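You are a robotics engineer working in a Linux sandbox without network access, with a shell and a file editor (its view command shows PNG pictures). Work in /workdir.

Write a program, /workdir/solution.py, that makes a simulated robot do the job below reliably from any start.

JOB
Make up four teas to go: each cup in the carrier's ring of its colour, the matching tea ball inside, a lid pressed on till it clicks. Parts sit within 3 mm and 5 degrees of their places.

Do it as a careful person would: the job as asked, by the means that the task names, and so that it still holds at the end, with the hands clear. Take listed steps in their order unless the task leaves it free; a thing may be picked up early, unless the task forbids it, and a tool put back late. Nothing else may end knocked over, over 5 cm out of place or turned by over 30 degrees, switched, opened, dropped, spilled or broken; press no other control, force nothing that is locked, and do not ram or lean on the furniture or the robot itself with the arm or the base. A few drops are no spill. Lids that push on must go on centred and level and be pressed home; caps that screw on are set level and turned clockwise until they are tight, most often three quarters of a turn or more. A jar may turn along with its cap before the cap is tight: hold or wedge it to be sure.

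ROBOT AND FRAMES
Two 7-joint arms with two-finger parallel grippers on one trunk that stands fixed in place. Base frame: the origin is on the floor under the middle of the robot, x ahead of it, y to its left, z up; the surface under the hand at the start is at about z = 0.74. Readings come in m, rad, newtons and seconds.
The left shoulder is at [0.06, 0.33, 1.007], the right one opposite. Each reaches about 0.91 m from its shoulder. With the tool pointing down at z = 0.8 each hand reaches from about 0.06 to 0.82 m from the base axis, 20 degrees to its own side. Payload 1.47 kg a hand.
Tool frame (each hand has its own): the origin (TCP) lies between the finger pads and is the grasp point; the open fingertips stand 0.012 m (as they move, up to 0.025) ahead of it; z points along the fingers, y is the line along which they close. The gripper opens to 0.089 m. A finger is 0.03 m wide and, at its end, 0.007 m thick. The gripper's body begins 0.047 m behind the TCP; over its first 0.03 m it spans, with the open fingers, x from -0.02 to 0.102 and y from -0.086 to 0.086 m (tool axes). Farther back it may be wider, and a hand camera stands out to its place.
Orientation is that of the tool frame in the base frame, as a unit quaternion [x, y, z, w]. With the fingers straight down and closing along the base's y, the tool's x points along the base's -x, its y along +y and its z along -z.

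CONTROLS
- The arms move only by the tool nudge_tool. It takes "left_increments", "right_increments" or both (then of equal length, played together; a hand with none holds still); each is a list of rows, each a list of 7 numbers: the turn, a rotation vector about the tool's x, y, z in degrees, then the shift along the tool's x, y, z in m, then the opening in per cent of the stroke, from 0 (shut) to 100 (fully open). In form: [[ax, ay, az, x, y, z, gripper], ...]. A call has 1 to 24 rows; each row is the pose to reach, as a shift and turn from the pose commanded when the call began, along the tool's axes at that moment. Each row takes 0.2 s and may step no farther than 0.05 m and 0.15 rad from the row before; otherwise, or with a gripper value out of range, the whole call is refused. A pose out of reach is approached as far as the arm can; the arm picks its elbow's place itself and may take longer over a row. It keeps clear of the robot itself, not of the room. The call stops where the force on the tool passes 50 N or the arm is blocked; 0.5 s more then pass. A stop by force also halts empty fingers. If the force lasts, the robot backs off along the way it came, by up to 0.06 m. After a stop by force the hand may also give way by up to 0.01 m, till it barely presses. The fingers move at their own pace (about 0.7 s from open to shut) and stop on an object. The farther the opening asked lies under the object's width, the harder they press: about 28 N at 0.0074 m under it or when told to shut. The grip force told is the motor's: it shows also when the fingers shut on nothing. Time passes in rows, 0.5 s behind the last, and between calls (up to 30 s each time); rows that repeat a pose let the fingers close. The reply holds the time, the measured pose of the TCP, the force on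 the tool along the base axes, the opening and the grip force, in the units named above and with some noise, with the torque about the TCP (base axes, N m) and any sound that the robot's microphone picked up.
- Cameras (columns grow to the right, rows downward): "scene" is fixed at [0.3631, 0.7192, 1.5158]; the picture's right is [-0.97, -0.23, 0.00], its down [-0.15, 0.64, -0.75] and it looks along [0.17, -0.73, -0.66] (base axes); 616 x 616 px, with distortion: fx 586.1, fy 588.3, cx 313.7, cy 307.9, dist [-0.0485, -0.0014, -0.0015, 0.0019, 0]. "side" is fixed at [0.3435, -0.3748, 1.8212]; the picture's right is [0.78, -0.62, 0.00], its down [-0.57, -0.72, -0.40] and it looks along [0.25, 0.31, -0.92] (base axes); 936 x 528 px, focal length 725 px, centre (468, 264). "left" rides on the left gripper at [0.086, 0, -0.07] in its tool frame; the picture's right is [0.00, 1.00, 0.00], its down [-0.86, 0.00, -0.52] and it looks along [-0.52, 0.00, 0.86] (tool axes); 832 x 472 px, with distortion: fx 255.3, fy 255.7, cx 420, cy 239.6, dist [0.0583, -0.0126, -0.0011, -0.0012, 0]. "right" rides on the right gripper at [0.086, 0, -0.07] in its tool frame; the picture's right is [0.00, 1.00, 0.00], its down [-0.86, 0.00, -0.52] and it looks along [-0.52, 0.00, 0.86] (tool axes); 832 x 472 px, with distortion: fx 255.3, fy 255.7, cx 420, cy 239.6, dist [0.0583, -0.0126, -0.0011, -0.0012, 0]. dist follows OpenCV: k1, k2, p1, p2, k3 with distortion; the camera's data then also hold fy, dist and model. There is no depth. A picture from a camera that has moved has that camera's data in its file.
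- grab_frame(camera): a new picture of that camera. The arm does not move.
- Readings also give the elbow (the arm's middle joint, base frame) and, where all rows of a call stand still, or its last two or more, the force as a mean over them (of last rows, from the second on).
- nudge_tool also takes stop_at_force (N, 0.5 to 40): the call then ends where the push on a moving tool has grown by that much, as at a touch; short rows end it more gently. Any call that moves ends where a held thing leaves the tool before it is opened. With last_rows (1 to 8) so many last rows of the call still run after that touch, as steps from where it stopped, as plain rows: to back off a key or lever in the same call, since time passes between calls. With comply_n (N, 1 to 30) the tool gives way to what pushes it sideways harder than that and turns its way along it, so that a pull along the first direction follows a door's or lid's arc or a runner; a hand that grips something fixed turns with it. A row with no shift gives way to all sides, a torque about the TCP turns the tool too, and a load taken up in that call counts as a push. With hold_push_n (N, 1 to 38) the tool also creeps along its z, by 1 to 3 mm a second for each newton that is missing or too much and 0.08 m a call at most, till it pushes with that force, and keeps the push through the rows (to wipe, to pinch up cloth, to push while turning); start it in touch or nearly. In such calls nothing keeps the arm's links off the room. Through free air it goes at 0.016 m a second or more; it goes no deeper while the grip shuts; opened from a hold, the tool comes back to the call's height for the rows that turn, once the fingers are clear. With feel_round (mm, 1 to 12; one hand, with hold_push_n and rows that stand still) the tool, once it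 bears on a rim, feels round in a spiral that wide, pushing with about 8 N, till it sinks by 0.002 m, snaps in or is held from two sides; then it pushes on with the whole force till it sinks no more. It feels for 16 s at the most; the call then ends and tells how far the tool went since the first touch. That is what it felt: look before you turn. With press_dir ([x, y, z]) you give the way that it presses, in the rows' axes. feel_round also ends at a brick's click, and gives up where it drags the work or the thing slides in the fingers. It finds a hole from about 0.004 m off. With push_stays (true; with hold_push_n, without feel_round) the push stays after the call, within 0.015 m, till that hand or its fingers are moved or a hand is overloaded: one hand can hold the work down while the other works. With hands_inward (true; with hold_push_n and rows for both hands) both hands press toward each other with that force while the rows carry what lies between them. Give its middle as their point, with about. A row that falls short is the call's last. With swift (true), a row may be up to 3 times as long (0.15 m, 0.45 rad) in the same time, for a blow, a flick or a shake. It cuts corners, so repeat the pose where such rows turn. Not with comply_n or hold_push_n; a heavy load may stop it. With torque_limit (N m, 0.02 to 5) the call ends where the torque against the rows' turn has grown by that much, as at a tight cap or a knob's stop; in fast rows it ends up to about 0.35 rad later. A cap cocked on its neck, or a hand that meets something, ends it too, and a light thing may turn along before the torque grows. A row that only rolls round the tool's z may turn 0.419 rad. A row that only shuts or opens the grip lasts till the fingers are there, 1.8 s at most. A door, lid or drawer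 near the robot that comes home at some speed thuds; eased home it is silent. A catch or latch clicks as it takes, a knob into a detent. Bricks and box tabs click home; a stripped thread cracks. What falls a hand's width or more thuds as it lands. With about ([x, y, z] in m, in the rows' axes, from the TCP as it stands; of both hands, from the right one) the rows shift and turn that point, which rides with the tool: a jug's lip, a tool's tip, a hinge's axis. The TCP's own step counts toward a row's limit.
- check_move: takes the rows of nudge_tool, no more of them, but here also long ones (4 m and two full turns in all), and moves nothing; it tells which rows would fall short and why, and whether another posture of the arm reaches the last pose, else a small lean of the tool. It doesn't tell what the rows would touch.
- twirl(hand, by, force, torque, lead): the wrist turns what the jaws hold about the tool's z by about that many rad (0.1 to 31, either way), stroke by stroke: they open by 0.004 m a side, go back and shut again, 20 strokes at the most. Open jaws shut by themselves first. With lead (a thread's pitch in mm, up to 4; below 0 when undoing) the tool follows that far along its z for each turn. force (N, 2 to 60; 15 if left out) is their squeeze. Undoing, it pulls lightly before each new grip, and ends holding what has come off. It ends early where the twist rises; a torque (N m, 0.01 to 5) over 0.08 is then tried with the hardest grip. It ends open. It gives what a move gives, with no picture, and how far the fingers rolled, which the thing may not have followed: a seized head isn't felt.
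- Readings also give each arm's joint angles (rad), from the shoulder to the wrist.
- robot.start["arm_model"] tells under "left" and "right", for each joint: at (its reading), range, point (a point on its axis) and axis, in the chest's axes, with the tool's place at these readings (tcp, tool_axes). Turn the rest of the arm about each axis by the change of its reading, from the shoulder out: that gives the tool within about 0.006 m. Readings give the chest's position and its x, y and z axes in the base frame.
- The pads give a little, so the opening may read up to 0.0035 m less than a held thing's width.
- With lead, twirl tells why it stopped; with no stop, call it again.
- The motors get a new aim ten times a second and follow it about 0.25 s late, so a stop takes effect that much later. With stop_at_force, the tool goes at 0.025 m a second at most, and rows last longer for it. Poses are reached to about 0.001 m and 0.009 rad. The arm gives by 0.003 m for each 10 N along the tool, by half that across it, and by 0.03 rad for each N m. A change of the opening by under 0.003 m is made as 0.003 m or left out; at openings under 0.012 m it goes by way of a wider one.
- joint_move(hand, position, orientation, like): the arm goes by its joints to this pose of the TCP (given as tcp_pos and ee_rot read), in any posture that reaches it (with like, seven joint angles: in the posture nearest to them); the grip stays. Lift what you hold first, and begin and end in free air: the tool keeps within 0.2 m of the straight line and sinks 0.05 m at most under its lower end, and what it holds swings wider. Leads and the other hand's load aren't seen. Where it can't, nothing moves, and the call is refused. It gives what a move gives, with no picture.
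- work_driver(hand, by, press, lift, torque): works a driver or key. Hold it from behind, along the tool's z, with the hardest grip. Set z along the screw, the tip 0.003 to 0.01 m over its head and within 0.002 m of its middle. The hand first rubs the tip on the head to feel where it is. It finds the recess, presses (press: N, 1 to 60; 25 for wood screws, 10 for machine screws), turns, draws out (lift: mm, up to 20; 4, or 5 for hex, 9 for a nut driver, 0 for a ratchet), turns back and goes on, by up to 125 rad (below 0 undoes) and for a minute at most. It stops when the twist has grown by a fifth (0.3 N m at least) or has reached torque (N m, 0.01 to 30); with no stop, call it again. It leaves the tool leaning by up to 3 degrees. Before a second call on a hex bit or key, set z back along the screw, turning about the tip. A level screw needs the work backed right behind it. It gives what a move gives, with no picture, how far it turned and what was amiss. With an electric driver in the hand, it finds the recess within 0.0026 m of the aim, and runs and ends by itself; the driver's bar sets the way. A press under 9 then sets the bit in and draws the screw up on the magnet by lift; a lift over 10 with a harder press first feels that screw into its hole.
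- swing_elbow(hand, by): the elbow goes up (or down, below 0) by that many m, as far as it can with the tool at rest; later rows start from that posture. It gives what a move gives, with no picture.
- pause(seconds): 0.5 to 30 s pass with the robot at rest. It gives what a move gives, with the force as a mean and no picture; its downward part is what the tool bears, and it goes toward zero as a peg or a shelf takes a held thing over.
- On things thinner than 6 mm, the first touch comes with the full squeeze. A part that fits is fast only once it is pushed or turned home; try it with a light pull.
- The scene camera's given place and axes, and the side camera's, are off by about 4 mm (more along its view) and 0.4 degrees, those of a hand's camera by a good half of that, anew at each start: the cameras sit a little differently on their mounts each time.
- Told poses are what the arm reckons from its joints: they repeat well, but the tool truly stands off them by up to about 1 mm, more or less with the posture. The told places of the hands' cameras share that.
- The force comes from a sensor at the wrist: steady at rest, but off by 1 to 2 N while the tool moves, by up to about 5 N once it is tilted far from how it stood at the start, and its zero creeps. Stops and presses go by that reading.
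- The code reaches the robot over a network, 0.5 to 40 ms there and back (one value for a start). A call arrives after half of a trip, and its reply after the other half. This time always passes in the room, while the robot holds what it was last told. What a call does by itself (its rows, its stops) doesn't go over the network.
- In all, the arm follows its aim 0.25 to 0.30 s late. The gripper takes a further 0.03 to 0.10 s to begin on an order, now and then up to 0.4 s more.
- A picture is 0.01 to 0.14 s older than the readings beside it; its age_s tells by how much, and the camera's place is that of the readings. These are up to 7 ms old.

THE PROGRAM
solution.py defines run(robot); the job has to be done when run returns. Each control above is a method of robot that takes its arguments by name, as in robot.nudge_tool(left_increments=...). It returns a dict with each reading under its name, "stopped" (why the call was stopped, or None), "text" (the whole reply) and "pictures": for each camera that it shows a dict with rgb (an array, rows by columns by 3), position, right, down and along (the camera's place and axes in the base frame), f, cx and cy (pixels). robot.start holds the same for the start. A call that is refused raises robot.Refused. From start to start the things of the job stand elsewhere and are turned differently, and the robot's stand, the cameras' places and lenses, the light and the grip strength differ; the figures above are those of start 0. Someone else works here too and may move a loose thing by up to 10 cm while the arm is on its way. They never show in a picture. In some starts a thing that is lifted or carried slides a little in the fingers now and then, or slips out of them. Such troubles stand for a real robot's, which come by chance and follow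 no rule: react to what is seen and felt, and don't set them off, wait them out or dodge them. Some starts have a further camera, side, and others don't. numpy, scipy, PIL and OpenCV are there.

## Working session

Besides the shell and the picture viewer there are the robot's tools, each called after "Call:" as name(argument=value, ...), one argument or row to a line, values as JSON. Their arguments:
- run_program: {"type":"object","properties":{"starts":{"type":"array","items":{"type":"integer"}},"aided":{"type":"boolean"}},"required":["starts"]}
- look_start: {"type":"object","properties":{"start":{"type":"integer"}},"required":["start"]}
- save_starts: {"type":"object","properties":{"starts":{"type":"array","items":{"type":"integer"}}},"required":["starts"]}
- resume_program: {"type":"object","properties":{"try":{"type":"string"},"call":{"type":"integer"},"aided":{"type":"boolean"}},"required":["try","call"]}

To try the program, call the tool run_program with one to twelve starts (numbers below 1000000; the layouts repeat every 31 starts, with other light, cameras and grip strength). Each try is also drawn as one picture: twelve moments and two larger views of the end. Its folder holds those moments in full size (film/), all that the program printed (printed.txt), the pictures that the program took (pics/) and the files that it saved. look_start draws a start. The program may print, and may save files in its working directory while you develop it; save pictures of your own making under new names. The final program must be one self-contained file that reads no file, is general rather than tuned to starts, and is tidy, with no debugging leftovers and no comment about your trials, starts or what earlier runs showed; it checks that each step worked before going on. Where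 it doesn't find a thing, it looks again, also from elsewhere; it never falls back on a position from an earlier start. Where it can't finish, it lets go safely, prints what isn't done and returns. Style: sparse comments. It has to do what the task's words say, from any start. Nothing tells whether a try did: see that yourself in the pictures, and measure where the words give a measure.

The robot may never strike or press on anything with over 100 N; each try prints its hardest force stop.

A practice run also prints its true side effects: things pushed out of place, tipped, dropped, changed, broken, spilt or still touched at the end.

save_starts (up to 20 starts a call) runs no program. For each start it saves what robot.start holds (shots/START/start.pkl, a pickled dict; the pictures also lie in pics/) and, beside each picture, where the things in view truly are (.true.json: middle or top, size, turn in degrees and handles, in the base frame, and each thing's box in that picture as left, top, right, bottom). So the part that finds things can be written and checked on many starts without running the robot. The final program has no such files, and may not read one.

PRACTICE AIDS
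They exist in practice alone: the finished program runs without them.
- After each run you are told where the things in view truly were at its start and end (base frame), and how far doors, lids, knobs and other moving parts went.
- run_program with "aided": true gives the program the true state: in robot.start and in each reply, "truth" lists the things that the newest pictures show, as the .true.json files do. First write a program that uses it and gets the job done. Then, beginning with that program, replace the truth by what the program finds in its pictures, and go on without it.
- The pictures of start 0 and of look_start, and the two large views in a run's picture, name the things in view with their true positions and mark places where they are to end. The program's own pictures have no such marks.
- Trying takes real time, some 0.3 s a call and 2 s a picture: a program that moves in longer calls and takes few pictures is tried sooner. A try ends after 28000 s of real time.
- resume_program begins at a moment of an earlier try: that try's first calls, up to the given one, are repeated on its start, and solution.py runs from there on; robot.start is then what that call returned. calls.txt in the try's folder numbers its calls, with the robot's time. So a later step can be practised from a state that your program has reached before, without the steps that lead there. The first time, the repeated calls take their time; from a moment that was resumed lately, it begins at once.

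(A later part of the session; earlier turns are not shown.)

View /workdir/tmp/a.png

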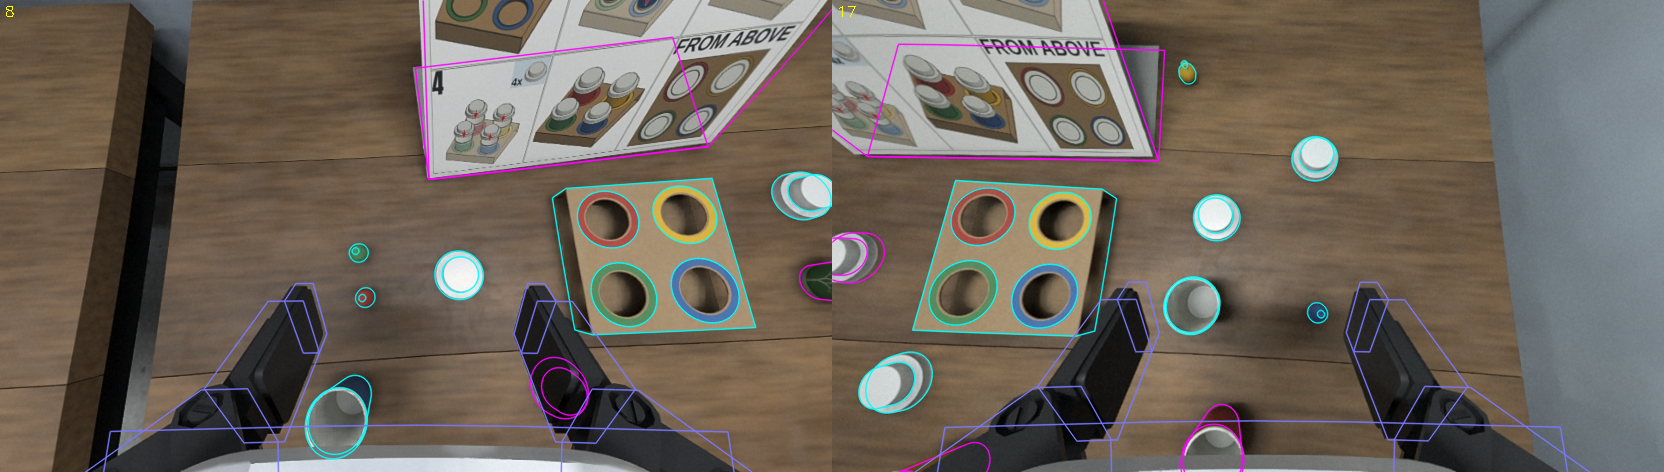

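```bash
cd /workdir && wc -l src/*.py && cat src/10_geometry.py src/20_arm.py
```

```text
  258 src/10_geometry.py
  160 src/20_arm.py
  214 src/30_view.py
  284 src/35_world.py
  196 src/40_plan.py
  347 src/50_job.py
 1459 total
"""Make up four teas to go: cups into the carrier, tea balls into the cups, lids pressed on."""
import itertools
from collections import Counter, namedtuple
from contextlib import contextmanager
from functools import lru_cache

import cv2
import numpy as np
from scipy.spatial.transform import Rotation

deg = np.radians
UP = np.array([0.0, 0.0, 1.0])
TABLE = 0.74

WOOD, WHITE, RED, GREEN, BLUE, YELLOW, DARK = range(7)
COLOURS = {RED: "red", GREEN: "green", BLUE: "blue", YELLOW: "yellow"}

# Each part is a stack of convex bodies of revolution: (white?, [(radius, height), ...]).
SHAPES = {
    "cup": [(False, [(0.0225, 0.003), (0.0298, 0.067)]),
            (True, [(0.0305, 0.0682), (0.0312, 0.0702), (0.0305, 0.0724)])],
    "ball": [(False, [(0.008, 0.0), (0.011, 0.003), (0.013, 0.010), (0.0115, 0.0175), (0.005, 0.0235)]),
             (False, [(0.003, 0.024), (0.0045, 0.029)])],
    "lid": [(True, [(0.0344, 0.0), (0.0327, 0.009)]),
            (True, [(0.0245, 0.009), (0.0232, 0.0218)])],
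}
KINDS = ("cup", "ball", "lid")
HEIGHT = {"cup": 0.072, "ball": 0.029, "lid": 0.022}
RADIUS = {"cup": 0.031, "ball": 0.013, "lid": 0.0345}
SOFT_WIDTH = {"cup": 0.0624, "lid": 0.0499}
CUP_FLOOR = 0.005
LID_SEAT = 0.066

CARRIER_HALF, CARRIER_TOP, CARRIER_FLOOR = 0.094, TABLE + 0.0366, TABLE + 0.004
RING_PITCH, RING_INNER, RING_OUTER = 0.096, 0.0295, 0.0384
CARD_HALF, CARD_DEPTH, CARD_HEIGHT, CARD_LEAN = 0.21, 0.193, 0.265, deg(27)

STROKE = 0.0887
CAMERA = (0.086, 0.0, -0.07)
WRIST_BACK, WRIST_ASIDE = 0.247, 0.076
UPPER_ARM, FOREARM, FOREARM_KINK = 0.2977, 0.3512, deg(12.75)
MAX_STRETCH, EASY_STRETCH = 0.6435, 0.62


class Trouble(Exception):
    """A step did not go as planned."""


def rotation(vector):
    return cv2.Rodrigues(np.asarray(vector, float))[0]


def turn_of(matrix):
    return Rotation.from_matrix(matrix).as_rotvec()


def unit(vector):
    return vector / np.linalg.norm(vector)


def heading(angle):
    return np.array([np.cos(angle), np.sin(angle), 0.0])


def apart(a, b):
    return float(np.hypot(a[0] - b[0], a[1] - b[1]))


def circle(centre, axis, radius, count):
    u = unit(np.cross(axis, [1.0, 0, 0] if abs(axis[0]) < 0.8 else [0, 1.0, 0]))
    angle = np.arange(count)[:, None] * (2 * np.pi / count)
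    return centre + radius * (np.cos(angle) * u + np.sin(angle) * np.cross(axis, u))


class Pose:
    """Tool pose. A positive tilt leans the fingers to the camera's side; with no roll they close along a level line."""

    def __init__(self, p, yaw, tilt=0.0, roll=0.0):
        self.p, self.angles = np.array(p, float), np.array([yaw, tilt, roll], float)
        self.yaw, self.tilt, self.roll = self.angles
        (cy, ct, cr), (sy, st, sr) = np.cos(self.angles), np.sin(self.angles)
        self.R = (np.array([[-cy, -sy, 0], [-sy, cy, 0], [0, 0, -1]])
                  @ np.array([[1, 0, 0], [0, cr, -sr], [0, sr, cr]]) @ np.array([[ct, 0, st], [0, 1, 0], [-st, 0, ct]]))

    def moved(self, shift):
        return Pose(self.p + shift, *self.angles)

    def at_height(self, z):
        return self.moved((z - self.p[2]) * UP)

    def to_world(self, points):
        return self.p + np.asarray(points) @ self.R.T

    def steps_to(self, other, stride, turn):
        shift, swing = other.p - self.p, other.angles - self.angles
        count = max(1, int(np.ceil(max(np.linalg.norm(shift) / stride, np.linalg.norm(swing) / turn))))
        return [Pose(self.p + s * shift, *(self.angles + s * swing)) for s in np.arange(1, count + 1) / count]


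Body = namedtuple("Body", "owner label points")


class Thing:
    """A cup, ball or lid: the middle of its foot and its axis. `seat` is the ring that it has gone to."""

    def __init__(self, kind, colour, foot, axis=UP, seat=None):
        self.kind, self.colour, self.seat = kind, colour, seat
        self.foot, self.axis = np.array(foot, float), np.array(axis, float)
        self.doubt, self.misses, self.last_seen, self.moves = 1.0, 0, 0, 0

    def __str__(self):
        return "lid" if self.kind == "lid" else f"{COLOURS[self.colour]} {self.kind}"

    def placed(self, foot, axis=None):
        return Thing(self.kind, self.colour, foot, self.axis if axis is None else axis, self.seat)

    def shift(self, motion):
        self.foot, self.axis = motion.apply(self.foot), motion.R @ self.axis

    def at(self, height):
        return self.foot + height * self.axis

    @property
    def middle(self):
        return self.at(HEIGHT[self.kind] / 2)

    @property
    def upright(self):
        return self.axis[2] > np.cos(deg(20))

    def bodies(self, count=48):
        spokes = circle(np.zeros(3), self.axis, 1.0, count)
        return [Body(self, WHITE if white else self.colour, np.vstack([self.at(h) + r * spokes for r, h in profile]))
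                for white, profile in SHAPES[self.kind]]

    def outline(self):
        return np.vstack([body.points for body in self.bodies(12)])

    def distance(self, points):
        along = (points - self.foot) @ self.axis
        radial = np.sqrt(np.maximum(((points - self.foot) ** 2).sum(-1) - along ** 2, 0))
        height = HEIGHT[self.kind]
        taper = {"cup": (0.023, 0.031), "ball": (0.013, 0.013), "lid": (0.037, 0.026)}[self.kind]
        return corner_distance(radial - np.interp(along, (0, height), taper),
                               np.abs(along - height / 2) - height / 2)


class Motion:
    """A small rigid motion: a shift, and a turn about a pivot."""

    def __init__(self, pivot, twist):
        self.pivot, self.twist, self.R = pivot, twist, rotation(twist[3:])

    def apply(self, points):
        return self.pivot + self.twist[:3] + (points - self.pivot) @ self.R.T


def corner_distance(*gaps):
    gaps = np.array(gaps)
    return np.linalg.norm(np.maximum(gaps, 0), axis=0) + np.minimum(gaps.max(0), 0)


class Fixture:
    """Something that stands flat on the table, with a frame of its own."""

    def __init__(self, x, y, yaw):
        self.origin, self.yaw, self.R = np.array([x, y, 0.0]), yaw, rotation(UP * yaw)

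    def to_world(self, points):
        return self.origin + np.asarray(points) @ self.R.T

    def to_own(self, points):
        return (points - self.origin) @ self.R

    def shift(self, motion):
        Fixture.__init__(self, *motion.apply(self.origin)[:2], self.yaw + motion.twist[5])


class Carrier(Fixture):
    def __init__(self, x, y, yaw, corners):
        super().__init__(x, y, yaw)
        self.corners = corners

    def ring(self, colour, z=CARRIER_TOP):
        return self.to_world([*(np.array(self.corners[colour]) * RING_PITCH / 2), z])

    def rings(self):
        return [Body(self, colour, circle(self.ring(colour), UP, RING_OUTER, 48)) for colour in COLOURS]

    def bodies(self):
        side = np.linspace(-CARRIER_HALF, CARRIER_HALF, 5)
        box = self.to_world(list(itertools.product(side, side, (TABLE, CARRIER_TOP - 0.0005))))
        return [Body(self, WOOD, box)] + self.rings()

    def distance(self, points):
        x, y, z = self.to_own(points).T
        return corner_distance(np.abs(x) - CARRIER_HALF, np.abs(y) - CARRIER_HALF, z - CARRIER_TOP)


class Card(Fixture):
    """The instruction card; its frame lies in the middle of its front edge, x pointing into it."""

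    def sheet(self, across, height):
        across, height = np.broadcast_arrays(across, height)
        return self.to_world(np.stack([height * np.tan(CARD_LEAN), across, TABLE + height], -1))

    def bodies(self):
        across, height = np.meshgrid(np.linspace(-CARD_HALF, CARD_HALF, 29), np.linspace(0, CARD_HEIGHT, 19))
        base = self.to_world([(x, y, TABLE) for x in np.linspace(0, CARD_DEPTH, 9) for y in across[0, ::4]])
        return [Body(self, WHITE, self.sheet(across.ravel(), height.ravel())), Body(self, WHITE, base)]

    def distance(self, points):
        x, y, z = self.to_own(points).T
        front = (z - TABLE) * np.sin(CARD_LEAN) - x * np.cos(CARD_LEAN)
        return corner_distance(np.maximum(front, np.maximum(x - CARD_DEPTH, z - TABLE - CARD_HEIGHT)),
                               np.abs(y) - CARD_HALF)


def fingertip(width):
    """How far the fingertips stand ahead of the TCP: they swing on 55 mm links."""
    return float(np.sqrt(0.055 ** 2 - (0.0355 - (STROKE - width) / 2) ** 2) - 0.030)


def hand_slabs(width):
    """The hand as slabs between two rectangles (x from, x to, y from, y to, z) in the tool frame."""
    tip, pad = fingertip(width), width / 2
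    elbow = (np.interp(width, (0.008, 0.027, STROKE), (0.055, 0.063, 0.086)),
             np.interp(width, (0.008, 0.027, STROKE), (-0.043, -0.047, -0.07)))
    finger = [((-0.0155, 0.0155, pad, pad + 0.007, tip), (-0.0155, 0.0155, pad, pad + 0.007, tip - 0.01)),
              ((-0.0155, 0.0155, pad, pad + 0.013, tip - 0.01), (-0.0155, 0.0155, pad, pad + 0.013, tip - 0.042)),
              ((-0.015, 0.015, pad + 0.002, pad + 0.014, tip - 0.042), (-0.015, 0.015, pad * 0.6, *elbow))]
    mirrored = [tuple((x0, x1, -y1, -y0, z) for x0, x1, y0, y1, z in slab) for slab in finger]
    return finger + mirrored + [
        ((-0.021, 0.035, -0.052, 0.052, -0.048), (-0.038, 0.038, -0.052, 0.052, -0.15)),
        ((-0.057, -0.03, -0.019, 0.019, -0.077), (-0.057, -0.03, -0.019, 0.019, -0.13)),
        ((0.07, 0.11, -0.02, 0.02, -0.06), (0.08, 0.112, -0.02, 0.02, -0.1)),
        ((0.08, 0.1, -0.01, 0.01, -0.1), (0.035, 0.055, -0.01, 0.01, -0.16)),
        ((-0.046, 0.046, -0.046, 0.046, -0.15), (-0.05, 0.05, -0.05, 0.05, -0.3))]


@lru_cache(maxsize=128)
def slab_points(width):
    """Points all over each slab of the hand."""
    slabs = []
    for near, far in np.array(hand_slabs(width)):
        gap = 0.011 if near[4] > -0.04 else 0.02 if near[4] > -0.14 else 0.035
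        points = []
        for s in np.linspace(0, 1, int(np.linalg.norm(far - near) / gap) + 2):
            x0, x1, y0, y1, z = near + s * (far - near)
            xs, ys = np.linspace(x0, x1, int((x1 - x0) / gap) + 2), np.linspace(y0, y1, int((y1 - y0) / gap) + 2)
            points += [(x, y, z) for x in xs for y in ys if s == 0 or x in (x0, x1) or y in (y0, y1)]
        slabs.append(np.array(points))
    return slabs


@lru_cache(maxsize=128)
def hand_points(width):
    return np.vstack(slab_points(width))

class Arm:
    """One arm: its readings, its reach and its moves."""

    def __init__(self, robot, side):
        self.robot, self.side = robot, side
        self.sign = 1 if side == "left" else -1
        start = robot.start
        self.shoulder = (np.array(start["chest position"])
                         + np.array(start["arm_model"][side]["point"][1]) @ np.array(start["chest axes"]))
        self.opening = min(STROKE, start[f"{side}_gripper_width"])
        self.mount = np.zeros(6)
        self.held = None
        self.heard = []
        self.read(start)

    def read(self, reply):
        side = self.side
        self.R = Rotation.from_quat(reply[f"{side}_ee_rot"]).as_matrix()
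        self.p = np.array(reply[f"{side}_tcp_pos"])
        self.width, self.squeeze = reply[f"{side}_gripper_width"], reply[f"{side}_gripper_force"]
        self.force = np.array(reply[f"{side}_contact_force"])
        self.elbow = np.array(reply[f"{side}_elbow"])
        self.joints = np.array(reply[f"{side}_joint angles"])
        self.stopped = reply["stopped"]
        if reply.get("heard"):
            self.heard.append(str(reply["heard"]))
        # The yaw is counted through as the wrist has wound it, not modulo a full turn.
        wound = self.outward(self.p) + self.sign * (self.joints[6] + self.joints[4] * np.cos(self.joints[5]))
        yaw = np.arctan2(-self.R[0, 1], self.R[1, 1])
        yaw += 2 * np.pi * np.round((wound - yaw) / (2 * np.pi))
        self.pose = Pose(self.p, yaw, np.arctan2(self.R[2, 0], -self.R[2, 2]), -np.arcsin(self.R[2, 1]))

    def outward(self, point):
        """The yaw that puts the camera on the far side of the hand: the middle of the wrist's range."""
        return np.pi + np.arctan2(point[1] - self.shoulder[1], point[0] - self.shoulder[0])

    def wrist(self, pose):
        axis = pose.R[:, 2]
        centre = pose.p - WRIST_BACK * axis
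        back = self.shoulder - centre
        return centre + WRIST_ASIDE * unit(back - (back @ axis) * axis)

    def stretch(self, pose):
        return float(np.linalg.norm(self.wrist(pose) - self.shoulder))

    def strain(self, pose):
        """How near the wrist is to flipping over: it must not bend sideways while it is straight or bent back."""
        line = self.wrist(pose) - self.shoulder
        length, out = np.linalg.norm(line), unit(line * [1, 1, 0])
        spread = np.arccos(min(1.0, (FOREARM ** 2 + length ** 2 - UPPER_ARM ** 2) / (2 * FOREARM * length)))
        pitch = np.arcsin(line[2] / length) - spread - FOREARM_KINK
        bend = pose.R[:, 2] @ (np.sin(pitch) * out - np.cos(pitch) * UP)
        sideways = abs(pose.R[:, 2] @ np.cross(UP, out))
        return max(0.0, sideways - 0.12 - 1.2 * max(0.0, bend)) + 0.5 * max(0.0, -bend - 0.4)

    def within_reach(self, pose):
        """The pose, drawn toward the shoulder as far as need be."""
        for _ in range(4):
            excess = self.stretch(pose) - MAX_STRETCH
            if excess <= 0:
                break
            pose = pose.moved((excess + 0.0002) * heading(self.outward(pose.p)))
        return pose

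    def follow(self, poses, **options):
        """Runs through closely spaced poses; returns why it stopped early, or None."""
        poses = list(poses)
        while poses:
            batch, poses = poses[:24], poses[24:]
            percent = min(100.0, 100 * self.opening / STROKE)
            rows = [[*np.degrees(turn_of(self.R.T @ pose.R)).tolist(), *((pose.p - self.p) @ self.R).tolist(), percent]
                    for pose in batch]
            try:
                self.read(self.robot.nudge_tool(**{f"{self.side}_increments": rows}, **options))
            except self.robot.Refused as refusal:
                raise Trouble(f"a move was refused: {refusal}") from refusal
            if self.stopped:
                return self.stopped
            if poses and (np.linalg.norm(batch[-1].p - self.p) > 0.008
                          or np.linalg.norm(turn_of(self.R.T @ batch[-1].R)) > 0.02):
                poses = self.pose.steps_to(batch[-1], 0.03, 0.1) + poses
                if np.linalg.norm(batch[-1].p - self.p) > 0.03:
                    return "the arm fell short"
        return None

    def move(self, *waypoints, stride=0.04, rest=0, **options):
        poses, last = [], self.pose
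        for waypoint in waypoints:
            poses += last.steps_to(waypoint, stride, 0.125)
            last = waypoint
        return self.follow([self.within_reach(pose) for pose in poses[:-1]] + poses[-1:] * (1 + rest), **options)

    def off(self, pose):
        return max(np.linalg.norm(pose.p - self.p), 0.15 * np.linalg.norm(turn_of(self.R.T @ pose.R)))

    def settle(self, pose, within=0.0012):
        for _ in range(2):
            if self.off(pose) < within:
                return
            self.move(pose, stride=0.02, rest=1)
        if self.off(pose) > 0.004:
            raise Trouble(f"the {self.side} arm does not get to its pose")

    def stand(self, rows, **options):
        still = [[0.0] * 6 + [min(100.0, 100 * self.opening / STROKE)]] * rows
        self.read(self.robot.nudge_tool(**{f"{self.side}_increments": still}, **options))

    def grip(self, opening):
        self.opening = opening
        self.stand(3)

    def raise_elbow(self):
        """Brings the elbow back up once it has drifted to a side."""
        line = unit(self.wrist(self.pose) - self.shoulder)
        out = self.elbow - self.shoulder
        if abs(unit(out - (out @ line) * line) @ unit(np.cross(UP, line))) > np.sin(deg(38)):
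            try:
                self.read(self.robot.swing_elbow(hand=self.side, by=0.2))
            except self.robot.Refused:
                pass

    @property
    def twisted(self):
        return np.abs(self.joints[[0, 2, 4]]).max() > deg(105) or self.joints[5] < deg(-55)

    def reposture(self, pose):
        """Goes by the joints to a pose in free air, with the elbow up and the wrist unwound."""
        joints = np.array([self.sign * (np.pi - self.outward(pose.p)), -0.2, 0.0, 2.1, 0.0, 1.0, 0.0])
        try:
            self.read(self.robot.joint_move(hand=self.side, position=pose.p.tolist(), like=joints.tolist(),
                                            orientation=Rotation.from_matrix(pose.R).as_quat().tolist()))
        except self.robot.Refused as refusal:
            raise Trouble(f"the {self.side} arm cannot unwind: {refusal}") from refusal

    @property
    def gripping(self):
        return self.width > self.opening + 0.0012 and self.squeeze > 2

    def hand_bodies(self):
        return [Body(self, DARK, self.p + points @ self.R.T) for points in slab_points(round(self.width, 3))]

    def link_bodies(self):
        joints = [self.shoulder, self.elbow, self.wrist(self.pose)]
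        return [Body(self, DARK, np.vstack([circle(a + s * (b - a), unit(b - a), 0.07, 8) for s in np.linspace(-0.2, 1.2, 8)]))
                for a, b in zip(joints, joints[1:])]

    def carried(self, pose=None):
        """The held thing where it is with the tool at this pose."""
        p, R = (self.p, self.R) if pose is None else (pose.p, pose.R)
        return self.held.thing.placed(p + R @ self.held.foot, R @ self.held.axis)


# A held thing in the tool's frame; `lean` is the tilt and roll at which the tool sets it down.
Hold = namedtuple("Hold", "thing foot axis width lean")


def hold_of(thing, pose, width):
    x, y, z = axis = thing.axis @ pose.R
    return Hold(thing, (thing.foot - pose.p) @ pose.R, axis, width, (np.arctan2(x, -z), -np.arcsin(y)))
```

```bash
cd /workdir && cat src/30_view.py
```

```text
CHROMA = {WOOD: (0, 0), WHITE: (-0.21, 0.19), RED: (0.62, 0.15), GREEN: (-0.6, -0.17),
          BLUE: (-0.55, 0.6), YELLOW: (0.03, -0.62)}
GLARE_MARGIN = 0.02
CELL = 0.003
GRID = np.stack(np.meshgrid(np.arange(0.2, 1.2, CELL), np.arange(-0.8, 0.85, CELL), [0.0], indexing="ij"), -1)[:, :, 0]
Outline = namedtuple("Outline", "body points corners normals top")
Fit = namedtuple("Fit", "motion seen match doubt")


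def colour_labels(image):
    """A label for each pixel, by its hue relative to that of the table's wood."""
    smooth = cv2.GaussianBlur(image, (0, 0), 0.8)
    logs = np.log(smooth + 4)
    chroma = logs[..., [0, 2]] - logs[..., [1]]
    value = smooth.max(-1)
    samples, wood = chroma[::4, ::4][value[::4, ::4] > 45], np.array([0.19, -0.25])
    for spread in (0.22, 0.15, 0.1):
        near = samples[np.linalg.norm(samples - wood, axis=1) < spread]
        if len(near) > 500:
            wood = np.median(near, axis=0)
    hues = (np.array([CHROMA[label] for label in range(DARK)]) + wood).astype(np.float32)
    scores = 2 * chroma @ hues.T - (hues ** 2).sum(1)
    scores[..., WHITE] -= GLARE_MARGIN
    labels = scores.argmax(-1).astype(np.uint8)
    labels[value < np.where(labels <= WHITE, 36, 16)] = DARK
    return labels


class View:
    """A picture from a hand's camera."""

    def __init__(self, picture, arm, other):
        self.image = np.asarray(picture["rgb"], np.float32)
        self.labels = colour_labels(self.image)
        self.size = np.array(self.labels.shape[::-1])
        self.arm, self.tool = arm, arm.R
        left, _, right = np.linalg.svd(np.array([picture[name] for name in ("right", "down", "along")], float))
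        self.told = np.array(picture["position"], float), left @ right
        self.focal = np.array([picture["f"], picture.get("fy", picture["f"])], float)
        self.centre = np.array([picture["cx"], picture["cy"]], float)
        self.distortion = np.array(picture.get("dist", np.zeros(5)), float)
        self.field = 1.25 * ((self.size / 2 / self.focal) ** 2).sum()
        self.mounted(arm.mount)
        self.found = set()
        self.robot = self.outlines(arm.hand_bodies()[:7] + other.hand_bodies() + other.link_bodies())

    def mounted(self, mount):
        self.slack = 0.0005 if mount.any() else 0.005
        self.origin = self.told[0] + self.tool @ mount[:3]
        self.axes = self.told[1] @ rotation(self.tool @ mount[3:]).T

    def project(self, points):
        """Pixels of points; NaN for those far outside the picture."""
        own = (points - self.origin) @ self.axes.T
        depth = np.maximum(own[..., 2], 1e-6)
        x, y = own[..., 0] / depth, own[..., 1] / depth
        r = x * x + y * y
        r = np.where(r < self.field, r, np.nan)
        k1, k2, p1, p2, k3 = self.distortion
        gain = 1 + r * (k1 + r * (k2 + r * k3))
        return np.stack([x * gain + 2 * p1 * x * y + p2 * (r + 2 * x * x),
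                         y * gain + 2 * p2 * x * y + p1 * (r + 2 * y * y)], -1) * self.focal + self.centre

    def on_plane(self, pixel, z):
        flat = cv2.undistortPoints(((np.asarray(pixel, float) - self.centre) / self.focal).reshape(1, 1, 2),
                                   np.eye(3), self.distortion)
        ray = np.append(flat, 1.0) @ self.axes
        return self.origin + ray * (z - self.origin[2]) / min(ray[2], -0.01)

    def inside(self, pixels, margin=0):
        return ((pixels >= margin) & (pixels <= self.size - 1 - margin)).all(-1)

    def labels_at(self, pixels):
        inside = self.inside(pixels)
        column, row = np.moveaxis(np.where(inside[..., None], pixels + 0.5, 0).astype(int), -1, 0)
        return np.where(inside, self.labels[row, column], DARK)

    def steepness(self, point):
        return np.arctan2(apart(point, self.origin), self.origin[2] - point[2])

    def outlines(self, bodies):
        found = []
        for body in bodies:
            pixels = self.project(body.points)
            valid = np.flatnonzero(np.isfinite(pixels[:, 0]))
            if len(valid) > 3 and self.inside(pixels[valid], -40).any():
                hull = valid[cv2.convexHull(pixels[valid].astype(np.float32), returnPoints=False)[:, 0]]
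                sides = np.roll(pixels[hull], -1, 0) - pixels[hull]
                normals = sides[:, ::-1] * [1, -1] / (np.linalg.norm(sides, axis=1, keepdims=True) + 1e-9)
                found.append(Outline(body, body.points[hull], pixels[hull], normals, body.points[:, 2].max()))
        return found

    @staticmethod
    def depth_in(outline, pixels):
        """How many pixels deep these lie within an outline."""
        return ((outline.normals * outline.corners).sum(1) - pixels @ outline.normals.T).min(-1)

    def hidden(self, points, label, blockers):
        """Which points lie behind something else, or in front of something of their own colour."""
        pixels = self.project(points)
        hidden, alike = ~self.inside(pixels, 4), np.zeros(len(points), bool)
        if not hidden.all():
            low, high = pixels[~hidden].min(0) - 4, pixels[~hidden].max(0) + 4
            for blocker in sorted(blockers, key=lambda outline: outline.top):
                if (blocker.corners.max(0) > low).all() and (blocker.corners.min(0) < high).all():
                    depth = self.depth_in(blocker, pixels)
                    hidden |= (depth > -2.5) & (blocker.top > points[:, 2] + 0.002)
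                    alike = alike | (depth > -2.5) if blocker.body.label == label else alike & (depth < 2.5)
        return hidden | alike

    def contour(self, outline, blockers, window=None):
        """Evenly spaced points of an outline that are open to view, their normals, and their share of it."""
        lengths = np.linalg.norm(np.roll(outline.corners, -1, 0) - outline.corners, axis=1)
        ends = np.cumsum(lengths)
        marks = np.linspace(0, ends[-1], int(np.clip(ends[-1] / 2.5, 16, 120)), endpoint=False)
        side = np.searchsorted(ends, marks, side="right")
        share = ((ends[side] - marks) / lengths[side])[:, None]
        points = share * outline.points[side] + (1 - share) * np.roll(outline.points, -1, 0)[side]
        open_ = ~self.hidden(points, outline.body.label, blockers)
        if window:
            open_ &= self.depth_in(window, self.project(points)) > 2.5
        return points[open_], outline.normals[side][open_], open_.mean()

    def edge_gaps(self, points, normals, label, reach):
        """How many pixels farther out the true edge of a patch of this colour lies; NaN where there is none."""
        pixels = self.project(points)
        steps = np.arange(-reach - 3, reach + 3) + 0.5
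        runs = np.cumsum(self.labels_at(pixels[:, None] + steps[:, None] * normals[:, None]) == label, axis=1)
        runs = np.pad(runs, ((0, 0), (1, 0)))
        drop = 2 * runs[:, 3:-3] - runs[:, :-6] - runs[:, 6:]
        offsets = np.arange(-reach, reach + 1)
        best = (drop - 0.9 * np.abs(offsets) / (reach + 1)).argmax(1)
        fine = offsets[best][:, None] + np.arange(-2.5, 2.6, 0.5)
        probes = (pixels[:, None] + fine[..., None] * normals[:, None]).astype(np.float32)
        colours = cv2.remap(self.image, probes[..., 0], probes[..., 1], cv2.INTER_LINEAR)
        slope = np.linalg.norm(colours[:, 2:] - colours[:, :-2], axis=-1)
        weight = np.maximum(slope - 0.6 * slope.max(1, keepdims=True), 0) + 1e-6
        gaps = (weight * fine[:, 1:-1]).sum(1) / weight.sum(1)
        return np.where(drop[np.arange(len(best)), best] >= 2, gaps, np.nan)

    def trace(self, bodies, blockers, reach, window=None):
        outlines = self.outlines(bodies)
        points, normals, gaps, seen = [np.zeros((0, 3))], [np.zeros((0, 2))], [np.zeros(0)], 0.0
        for outline in outlines:
            others = blockers + [other for other in outlines if other is not outline]
            some, outward, share = self.contour(outline, others, window)
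            if len(some):
                points.append(some)
                normals.append(outward)
                gaps.append(self.edge_gaps(some, outward, outline.body.label, reach))
                seen = max(seen, share)
        return np.vstack(points), np.vstack(normals), np.concatenate(gaps), seen

    def fit(self, bodies, pivot, freedoms, blockers, reaches=(9, 5, 2), window=None):
        """Moves bodies onto their edges in the picture. `freedoms` are twists, each as large as is likely."""
        freedoms = np.vstack([freedoms, np.r_[self.slack * unit(pivot - self.origin), 0, 0, 0]])
        amounts, prior = np.zeros(len(freedoms)), np.eye(len(freedoms))
        for reach in reaches:
            motion = Motion(pivot, amounts @ freedoms)
            moved = [body._replace(points=motion.apply(body.points)) for body in bodies]
            points, normals, gaps, seen = self.trace(moved, blockers, reach, window)
            found = np.isfinite(gaps)
            if found.sum() < 8:
                return Fit(Motion(pivot, np.zeros(6)), seen if len(gaps) >= 14 else 0.0, 0.0, 1.0)
            points, normals, wanted = points[found], normals[found], gaps[found]
            flows = freedoms[:, None, :3] + np.cross(freedoms[:, None, 3:], points - pivot)
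            slopes = (((self.project(points + 0.01 * flows) - self.project(points)) * normals).sum(-1) / 0.01).T
            step, errors = 0, wanted
            for scale in np.geomspace(reach, max(0.6, reach / 4), 5):
                weights = 0.5 / (1 + (errors / scale) ** 2)
                normal = slopes.T * weights @ slopes + prior
                step = np.linalg.solve(normal, slopes.T @ (weights * wanted) - amounts)
                errors = wanted - slopes @ step
            amounts = amounts + step
        spread = freedoms[:-1, :3].T @ np.linalg.inv(normal)[:-1, :-1] @ freedoms[:-1, :3]
        near = np.clip(0.0009 * self.focal[0] / np.linalg.norm(pivot - self.origin), 0.9, 2.0)
        return Fit(Motion(pivot, amounts[:-1] @ freedoms[:-1]), seen, (np.abs(errors) < near).sum() / len(gaps),
                   float(np.sqrt(np.linalg.eigvalsh(spread)[-1])))

    def covered(self, outlines, margin=3):
        mask = np.zeros(self.labels.shape, np.uint8)
        for outline in outlines:
            cv2.fillConvexPoly(mask, outline.corners.round().astype(np.int32), 1)
        return cv2.dilate(mask, np.ones((2 * margin + 1,) * 2, np.uint8)) > 0

    def plan_view(self, z):
        """The labels laid out on the grid at this height; dark where the robot is in the way."""
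        labels = np.where(self.covered(self.robot), DARK, self.labels).astype(np.uint8)
        pixels = np.nan_to_num(self.project(GRID + z * UP), nan=-9).astype(np.float32)
        return cv2.remap(labels, pixels[..., 0], pixels[..., 1], cv2.INTER_NEAREST, borderValue=DARK)

    def showing(self, body, blockers, window=None):
        """How often each label occurs on the part of a body that is open to view."""
        counts = np.zeros(DARK + 1, int)
        for outline in self.outlines([body]):
            middle = outline.points.mean(0)
            points = np.vstack([middle + share * (outline.points - middle) for share in (0.4, 0.6, 0.8)])
            pixels = self.project(points)
            open_ = self.inside(pixels) if window is None else self.depth_in(window, pixels) > 1
            for blocker in blockers:
                open_ &= (self.depth_in(blocker, pixels) < -1) | (blocker.top < points[:, 2])
            counts += np.bincount(self.labels_at(pixels[open_]), minlength=DARK + 1)
        return counts

    def patches(self, label, covered):
        """The middles of the patches of one colour that nothing known accounts for, with their radii."""
        mask = ((self.labels == label) & ~covered).astype(np.uint8)
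        mask = cv2.morphologyEx(cv2.morphologyEx(mask, cv2.MORPH_CLOSE, np.ones((3, 3))), cv2.MORPH_OPEN, np.ones((3, 3)))
        depth = cv2.distanceTransform(np.pad(mask, 1), cv2.DIST_L2, 5)[1:-1, 1:-1]
        peaks = (depth >= 3) & (depth >= cv2.dilate(depth, np.ones((15, 15))) - 0.7)
        return [(middle, depth[round(middle[1]), round(middle[0])])
                for middle in cv2.connectedComponentsWithStats(peaks.astype(np.uint8))[3][1:]]
```

```bash
cd /workdir && cat src/35_world.py
```

```text
STEEPEST = deg(64)
SLIDE = np.eye(6)[:2] * 0.01
SLIDE_AND_TURN = np.eye(6)[[0, 1, 5]] * [[0.01], [0.01], [0.2]]
ANY_WAY = np.diag([0.01] * 3 + [0.03] * 3)


def disc(outer, inner=0.0):
    reach = int(outer / CELL) + 1
    radius = CELL * np.hypot(*np.mgrid[-reach:reach + 1, -reach:reach + 1])
    kernel = ((radius <= outer) & (radius >= inner)).astype(np.float32)
    return kernel / kernel.sum()


def peak_of(scores):
    index = np.unravel_index(scores.argmax(), scores.shape)
    return scores[index], GRID[index][0], GRID[index][1]


class World:
    """What is known of the things on the table."""

    def __init__(self):
        self.things, self.carrier, self.card, self.views = [], None, None, 0
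        self.bare, self.card_edge, self.looks = np.zeros((3, *GRID.shape[:2]), np.float32)

    def obstacles(self):
        return self.things + [fixture for fixture in (self.carrier, self.card) if fixture]

    def seated(self, kind, seat):
        return next((thing for thing in self.things if thing.kind == kind and thing.seat == seat), None)

    def riders(self, thing):
        """The parts that move when this one is slid."""
        return [other for other in self.things if other is thing or (thing.seat and other.seat == thing.seat and thing.kind != "ball")]

    def loose(self, kind, seat):
        return [thing for thing in self.things if thing.kind == kind and thing.colour in (seat, WHITE) and not thing.seat]

    def count(self, kind):
        colours = [thing.colour for thing in self.things if thing.kind == kind]
        return len(colours if kind == "lid" else set(colours))

    def unexplored(self, point):
        """How much of the table round a point no camera has seen."""
        near = np.linalg.norm(GRID[..., :2] - point[:2], axis=-1) < 0.16
        return (near & (self.looks < 1)).sum() + 0.3 * (near & (self.looks < 2)).sum()

    def place_of(self, thing, seat, spot=None):
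        """Where the foot of a part is to go: into its seat, or else to the spot."""
        if not seat:
            return spot
        cup = self.seated("cup", seat)
        if thing.kind == "cup" or not cup:
            return self.carrier.ring(seat, CARRIER_FLOOR)
        return cup.at(CUP_FLOOR if thing.kind == "ball" else LID_SEAT)

    def free_spots(self, thing):
        spots = GRID[::10, ::10][self.bare[::10, ::10] > 0.9] + TABLE * UP
        spots = spots[(spots[:, 0] > 0.4) & (np.abs(spots[:, 1]) < 0.5)]
        gaps = [body.distance(spots + 0.01 * UP) for body in self.obstacles() if body is not thing]
        return spots[np.min(gaps, axis=0) > 0.06]

    @contextmanager
    def without(self, thing):
        self.things.remove(thing)
        try:
            yield
        finally:
            self.things.append(thing)

    def blockers(self, view, *but):
        return view.robot + view.outlines([body for owner in self.obstacles() if owner not in but
                                           for body in owner.bodies()])

    def map_table(self, view):
        """Notes where the table is bare and where the card's front edge stands on it."""
        labels = view.plan_view(TABLE)
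        wood, white = (labels == WOOD).astype(np.float32), (labels == WHITE).astype(np.float32)
        self.bare = np.maximum(self.bare, cv2.filter2D(wood, -1, disc(0.045)))
        self.looks += (labels != DARK) & (np.linalg.norm(GRID[..., :2] - view.origin[:2], axis=-1) < 1.3 * (view.origin[2] - TABLE))
        ahead, behind = np.roll(wood, 2, 0), np.roll(white, -2, 0)
        self.card_edge += ahead * behind - 0.3 * ahead * np.roll(wood, -2, 0) - 0.3 * np.roll(white, 2, 0) * behind

    def find_card(self):
        evidence, best = np.clip(self.card_edge, -0.6, 1), (0.3,)
        reach = int(CARD_HALF / CELL)
        for yaw in deg(np.arange(-30, 30.1, 1.5)):
            line = np.zeros((2 * reach + 1,) * 2, np.float32)
            end = np.round(reach * np.array([np.cos(yaw), -np.sin(yaw)])).astype(int)
            cv2.line(line, (reach - end).tolist(), (reach + end).tolist(), 1.0)
            best = max(best, (*peak_of(cv2.filter2D(evidence, -1, line / line.sum())), yaw))
        self.card = Card(*best[1:]) if len(best) > 1 else None
        if self.card:
            self.things = [thing for thing in self.things if self.card.distance(thing.middle[None])[0] > 0.005]

    def find_carrier(self, view):
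        """Searches the whole picture for the square of four rings."""
        labels = view.plan_view(CARRIER_TOP)
        rings = {colour: cv2.filter2D((labels == colour).astype(np.float32), -1, disc(RING_OUTER, RING_INNER))
                 for colour in COLOURS}
        layouts = [self.carrier.corners] if self.carrier else [
            dict(zip(COLOURS, corners)) for corners in itertools.permutations(itertools.product((1, -1), repeat=2))]
        best, guess = 0.9 if self.carrier else 2.2, None
        for corners, turn in itertools.product(layouts, deg(np.arange(-45, 45, 6))):
            model = Carrier(0, 0, turn + (self.carrier.yaw if self.carrier else 0), corners)
            score, x, y = peak_of(sum(np.roll(rings[colour], -np.round(model.ring(colour)[:2] / CELL).astype(int), (0, 1))
                                      for colour in COLOURS))
            if score > best:
                best, guess = score, Carrier(x, y, model.yaw, corners)
        return guess

    def track_carrier(self, view):
        load = [thing for thing in self.things if thing.seat]
        blockers = self.blockers(view, self.carrier, *load)

        def fitted(carrier, jump):
            cargo = view.outlines([body._replace(points=jump.apply(body.points))
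                                   for thing in load if thing.kind != "ball" for body in thing.bodies()])
            return view.fit(carrier.rings(), carrier.to_world(CARRIER_TOP * UP), SLIDE_AND_TURN,
                            blockers + cargo, (14, 8, 4, 2))

        def accept(*motions):
            for motion, body in itertools.product(motions, (self.carrier, *load)):
                body.shift(motion)
            view.found.add(self.carrier)

        if self.carrier:
            if view.steepness(self.carrier.to_world(CARRIER_TOP * UP)) > STEEPEST - deg(10):
                return
            fit = fitted(self.carrier, Motion(self.carrier.origin, np.zeros(6)))
            if fit.match > 0.55 and fit.doubt < 0.0004:
                accept(fit.motion)
            if fit.match > 0.55 or fit.seen < 0.5:
                return
        guess = self.find_carrier(view)
        if guess:
            old = self.carrier or guess
            jump = Motion(old.origin, np.r_[guess.origin - old.origin, 0, 0, guess.yaw - old.yaw])
            fit = fitted(guess, jump)
            if fit.match > 0.6 and fit.doubt < 0.0006:
                self.carrier = old
                accept(jump, fit.motion)

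    def calibrate(self, arm, views):
        """Finds how the hand's camera sits on its mount from views of the rings at several yaws."""
        rows, wanted = [np.eye(9)[:6] / np.repeat([0.004, 0.005], 3)[:, None]], [np.zeros(6)]
        pivot = self.carrier.to_world(CARRIER_TOP * UP)
        for view in views:
            view.mounted(np.zeros(6))
            view.slack = 0.0
            fit = view.fit(self.carrier.rings(), pivot, ANY_WAY, self.blockers(view, self.carrier), (14, 8, 4, 2, 2))
            if fit.match > 0.7 and fit.doubt < 0.0006:
                lever = np.cross(view.tool.T, pivot - view.origin).T
                block = np.block([[-view.tool, -lever], [np.zeros((3, 3)), -view.tool]])
                weights = 1 / np.repeat([0.0004, 0.003], 3)
                rows.append(weights[:, None] * np.hstack([block, np.eye(6)[:, [0, 1, 5]]]))
                wanted.append(weights * fit.motion.twist)
        solution, misfit = np.linalg.lstsq(np.vstack(rows), np.concatenate(wanted), rcond=None)[:2]
        if len(rows) < 4 or misfit.sum() > 60:
            return False
        arm.mount = solution[:6]
        return True

    def opening_of(self, view, ball):
        """For a ball within a cup: that cup, and the outline of the mouth through which it is seen."""
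        for cup in self.things:
            if cup.kind == "cup" and cup.upright and apart(cup.foot, ball.foot) < 0.02 and ball.foot[2] < cup.at(0.04)[2]:
                mouth = view.outlines([Body(cup, WHITE, circle(cup.at(HEIGHT["cup"]), cup.axis, 0.028, 32))])
                return cup, mouth[0] if mouth else None
        return None, None

    def locate(self, view, thing, *but, reaches=(9, 5, 2)):
        """Fits a resting part to the picture; also tells how much of it shows in its own colour."""
        cup, mouth = self.opening_of(view, thing) if thing.kind == "ball" else (None, None)
        if cup and not mouth:
            return Fit(None, 0.0, 0.0, 1.0), 0.5
        blockers = self.blockers(view, thing, *but, *((cup, self.carrier) if cup else ()))
        bodies = thing.bodies()
        fit = view.fit(bodies[1:] if thing.kind == "cup" and thing.seat else bodies, thing.middle,
                       SLIDE if abs(thing.axis[2]) > 0.9 else SLIDE_AND_TURN, blockers, reaches, mouth)
        bodies = [body._replace(points=fit.motion.apply(body.points)) for body in bodies]
        counts = [view.showing(body, blockers + view.outlines([other]), mouth) for body, other in zip(bodies, bodies[::-1])]
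        own = sum(count[body.label] for count, body in zip(counts, bodies))
        return fit, (own + 3) / (sum(counts)[:DARK].sum() + 6)

    def track(self, view, thing):
        """Follows a part; returns False if it ought to show in this picture and does not."""
        steepness = view.steepness(thing.middle)
        if steepness > (deg(20) if thing.seat else STEEPEST):
            return True
        fit, filled = self.locate(view, thing)
        if fit.seen < 0.3:
            return True
        if fit.match < 0.5 or filled < 0.6:
            thing.misses += fit.seen > 0.6 and steepness < deg(45)
            if filled < 0.25 or thing.misses > 2:
                self.things.remove(thing)
            return False
        doubt = fit.doubt + view.slack * np.tan(steepness)
        if doubt < max(1.2 * thing.doubt, 0.0008) or np.linalg.norm(fit.motion.twist[:2]) > 0.002 + 3 * doubt:
            for body in self.riders(thing) if thing.kind == "lid" else [thing]:
                body.shift(fit.motion)
            thing.doubt = doubt
            view.found.add(thing)
        thing.misses, thing.last_seen = 0, self.views
        return True

    def guesses(self, view, label, pixel):
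        """The parts that a patch of colour could belong to."""
        def standing(kind, colour, height):
            return Thing(kind, colour, view.on_plane(pixel, TABLE + height) - height * UP)

        if label != WHITE:
            return [standing("ball", label, 0.011)]
        cup = standing("cup", WHITE, 0.07)
        wall, rim = cup.bodies()
        counts = view.showing(wall, view.robot + view.outlines([rim]))
        cup.colour = max(COLOURS, key=lambda colour: counts[colour])
        return [standing("lid", WHITE, 0.011)] + ([cup] if counts[cup.colour] > max(5, 0.4 * counts.sum()) else [])

    def discover(self, view, strays):
        """Looks for parts in what the known things leave unexplained; `strays` were not where they had been."""
        for label in (WHITE, *COLOURS):
            blockers = self.blockers(view, *strays)
            for pixel, radius in view.patches(label, view.covered([b for b in blockers if b.body.label != WOOD])):
                point = view.on_plane(pixel, TABLE + 0.01)
                size = radius * np.linalg.norm(point - view.origin) / view.focal[0]
                if view.steepness(point) > STEEPEST or not (0.012 if label == WHITE else 0.005) < size < 0.08:
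                    continue
                best, found = 0.7, None
                for guess in self.guesses(view, label, pixel):
                    fit, filled = self.locate(view, guess, *strays, reaches=(12, 8, 4, 2))
                    if fit.seen > 0.55 and filled > 0.75 and fit.match > best:
                        guess.shift(fit.motion)
                        best, found = fit.match, guess
                if found:
                    self.admit(view, found, strays)

    def admit(self, view, found, strays):
        if any(body.distance(found.middle[None])[0] < 0.6 * RADIUS[found.kind]
               for body in self.obstacles() if body not in strays):
            return
        same = [thing for thing in strays if (thing.kind, thing.colour) == (found.kind, found.colour)
                and apart(thing.foot, found.foot) < 0.15]
        if same:
            thing = min(same, key=lambda thing: apart(thing.foot, found.foot))
            strays.remove(thing)
            thing.foot, thing.axis, thing.seat, thing.doubt = found.foot, found.axis, None, 1.0
            found = thing
        if found not in self.things:
            self.things.append(found)
        self.track(view, found)

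    def gauge(self, view):
        """Measures how the held part sits in the fingers, which squeeze a cup or lid oval."""
        arm = view.arm
        thing, now, closing = arm.held.thing, arm.carried(), arm.R[:, 1]
        thing.foot, thing.axis = now.foot, now.axis
        squash = max(0.0, 1 - (arm.width + 0.0011) / SOFT_WIDTH.get(thing.kind, 0.001))
        bodies = [body._replace(points=body.points - squash * np.outer((body.points - thing.foot) @ closing, closing))
                  for body in thing.bodies()]
        freedoms = np.zeros((5, 6))
        freedoms[:3, :3] = [[0.0015], [0.0005], [0.0015]] * arm.R.T
        freedoms[3:, 3:] = deg(1.2 if thing.kind == "lid" else 2) * circle(np.zeros(3), thing.axis, 1.0, 4)[:2]
        fit = view.fit(bodies, thing.at(0.85 * HEIGHT[thing.kind]), freedoms, self.blockers(view, thing, self.carrier),
                       (10, 6, 3, 2))
        if fit.match > 0.5:
            thing.shift(fit.motion)
            arm.held = hold_of(thing, arm.pose, arm.held.width)._replace(
                **{"lean": arm.held.lean} if thing.kind == "ball" else {})
            view.found.add(thing)

    def observe(self, view):
        self.views += 1
        held = view.arm.held and view.arm.held.thing
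        if held:
            self.gauge(view)
        self.track_carrier(view)
        shut = [thing.seat for thing in self.things if thing.kind == "lid" and thing.seat]
        open_ = [thing for thing in self.things if thing is not held and (thing.kind == "lid" or thing.seat not in shut)]
        strays = [thing for thing in open_ if not self.track(view, thing)]
        self.discover(view, strays)
```

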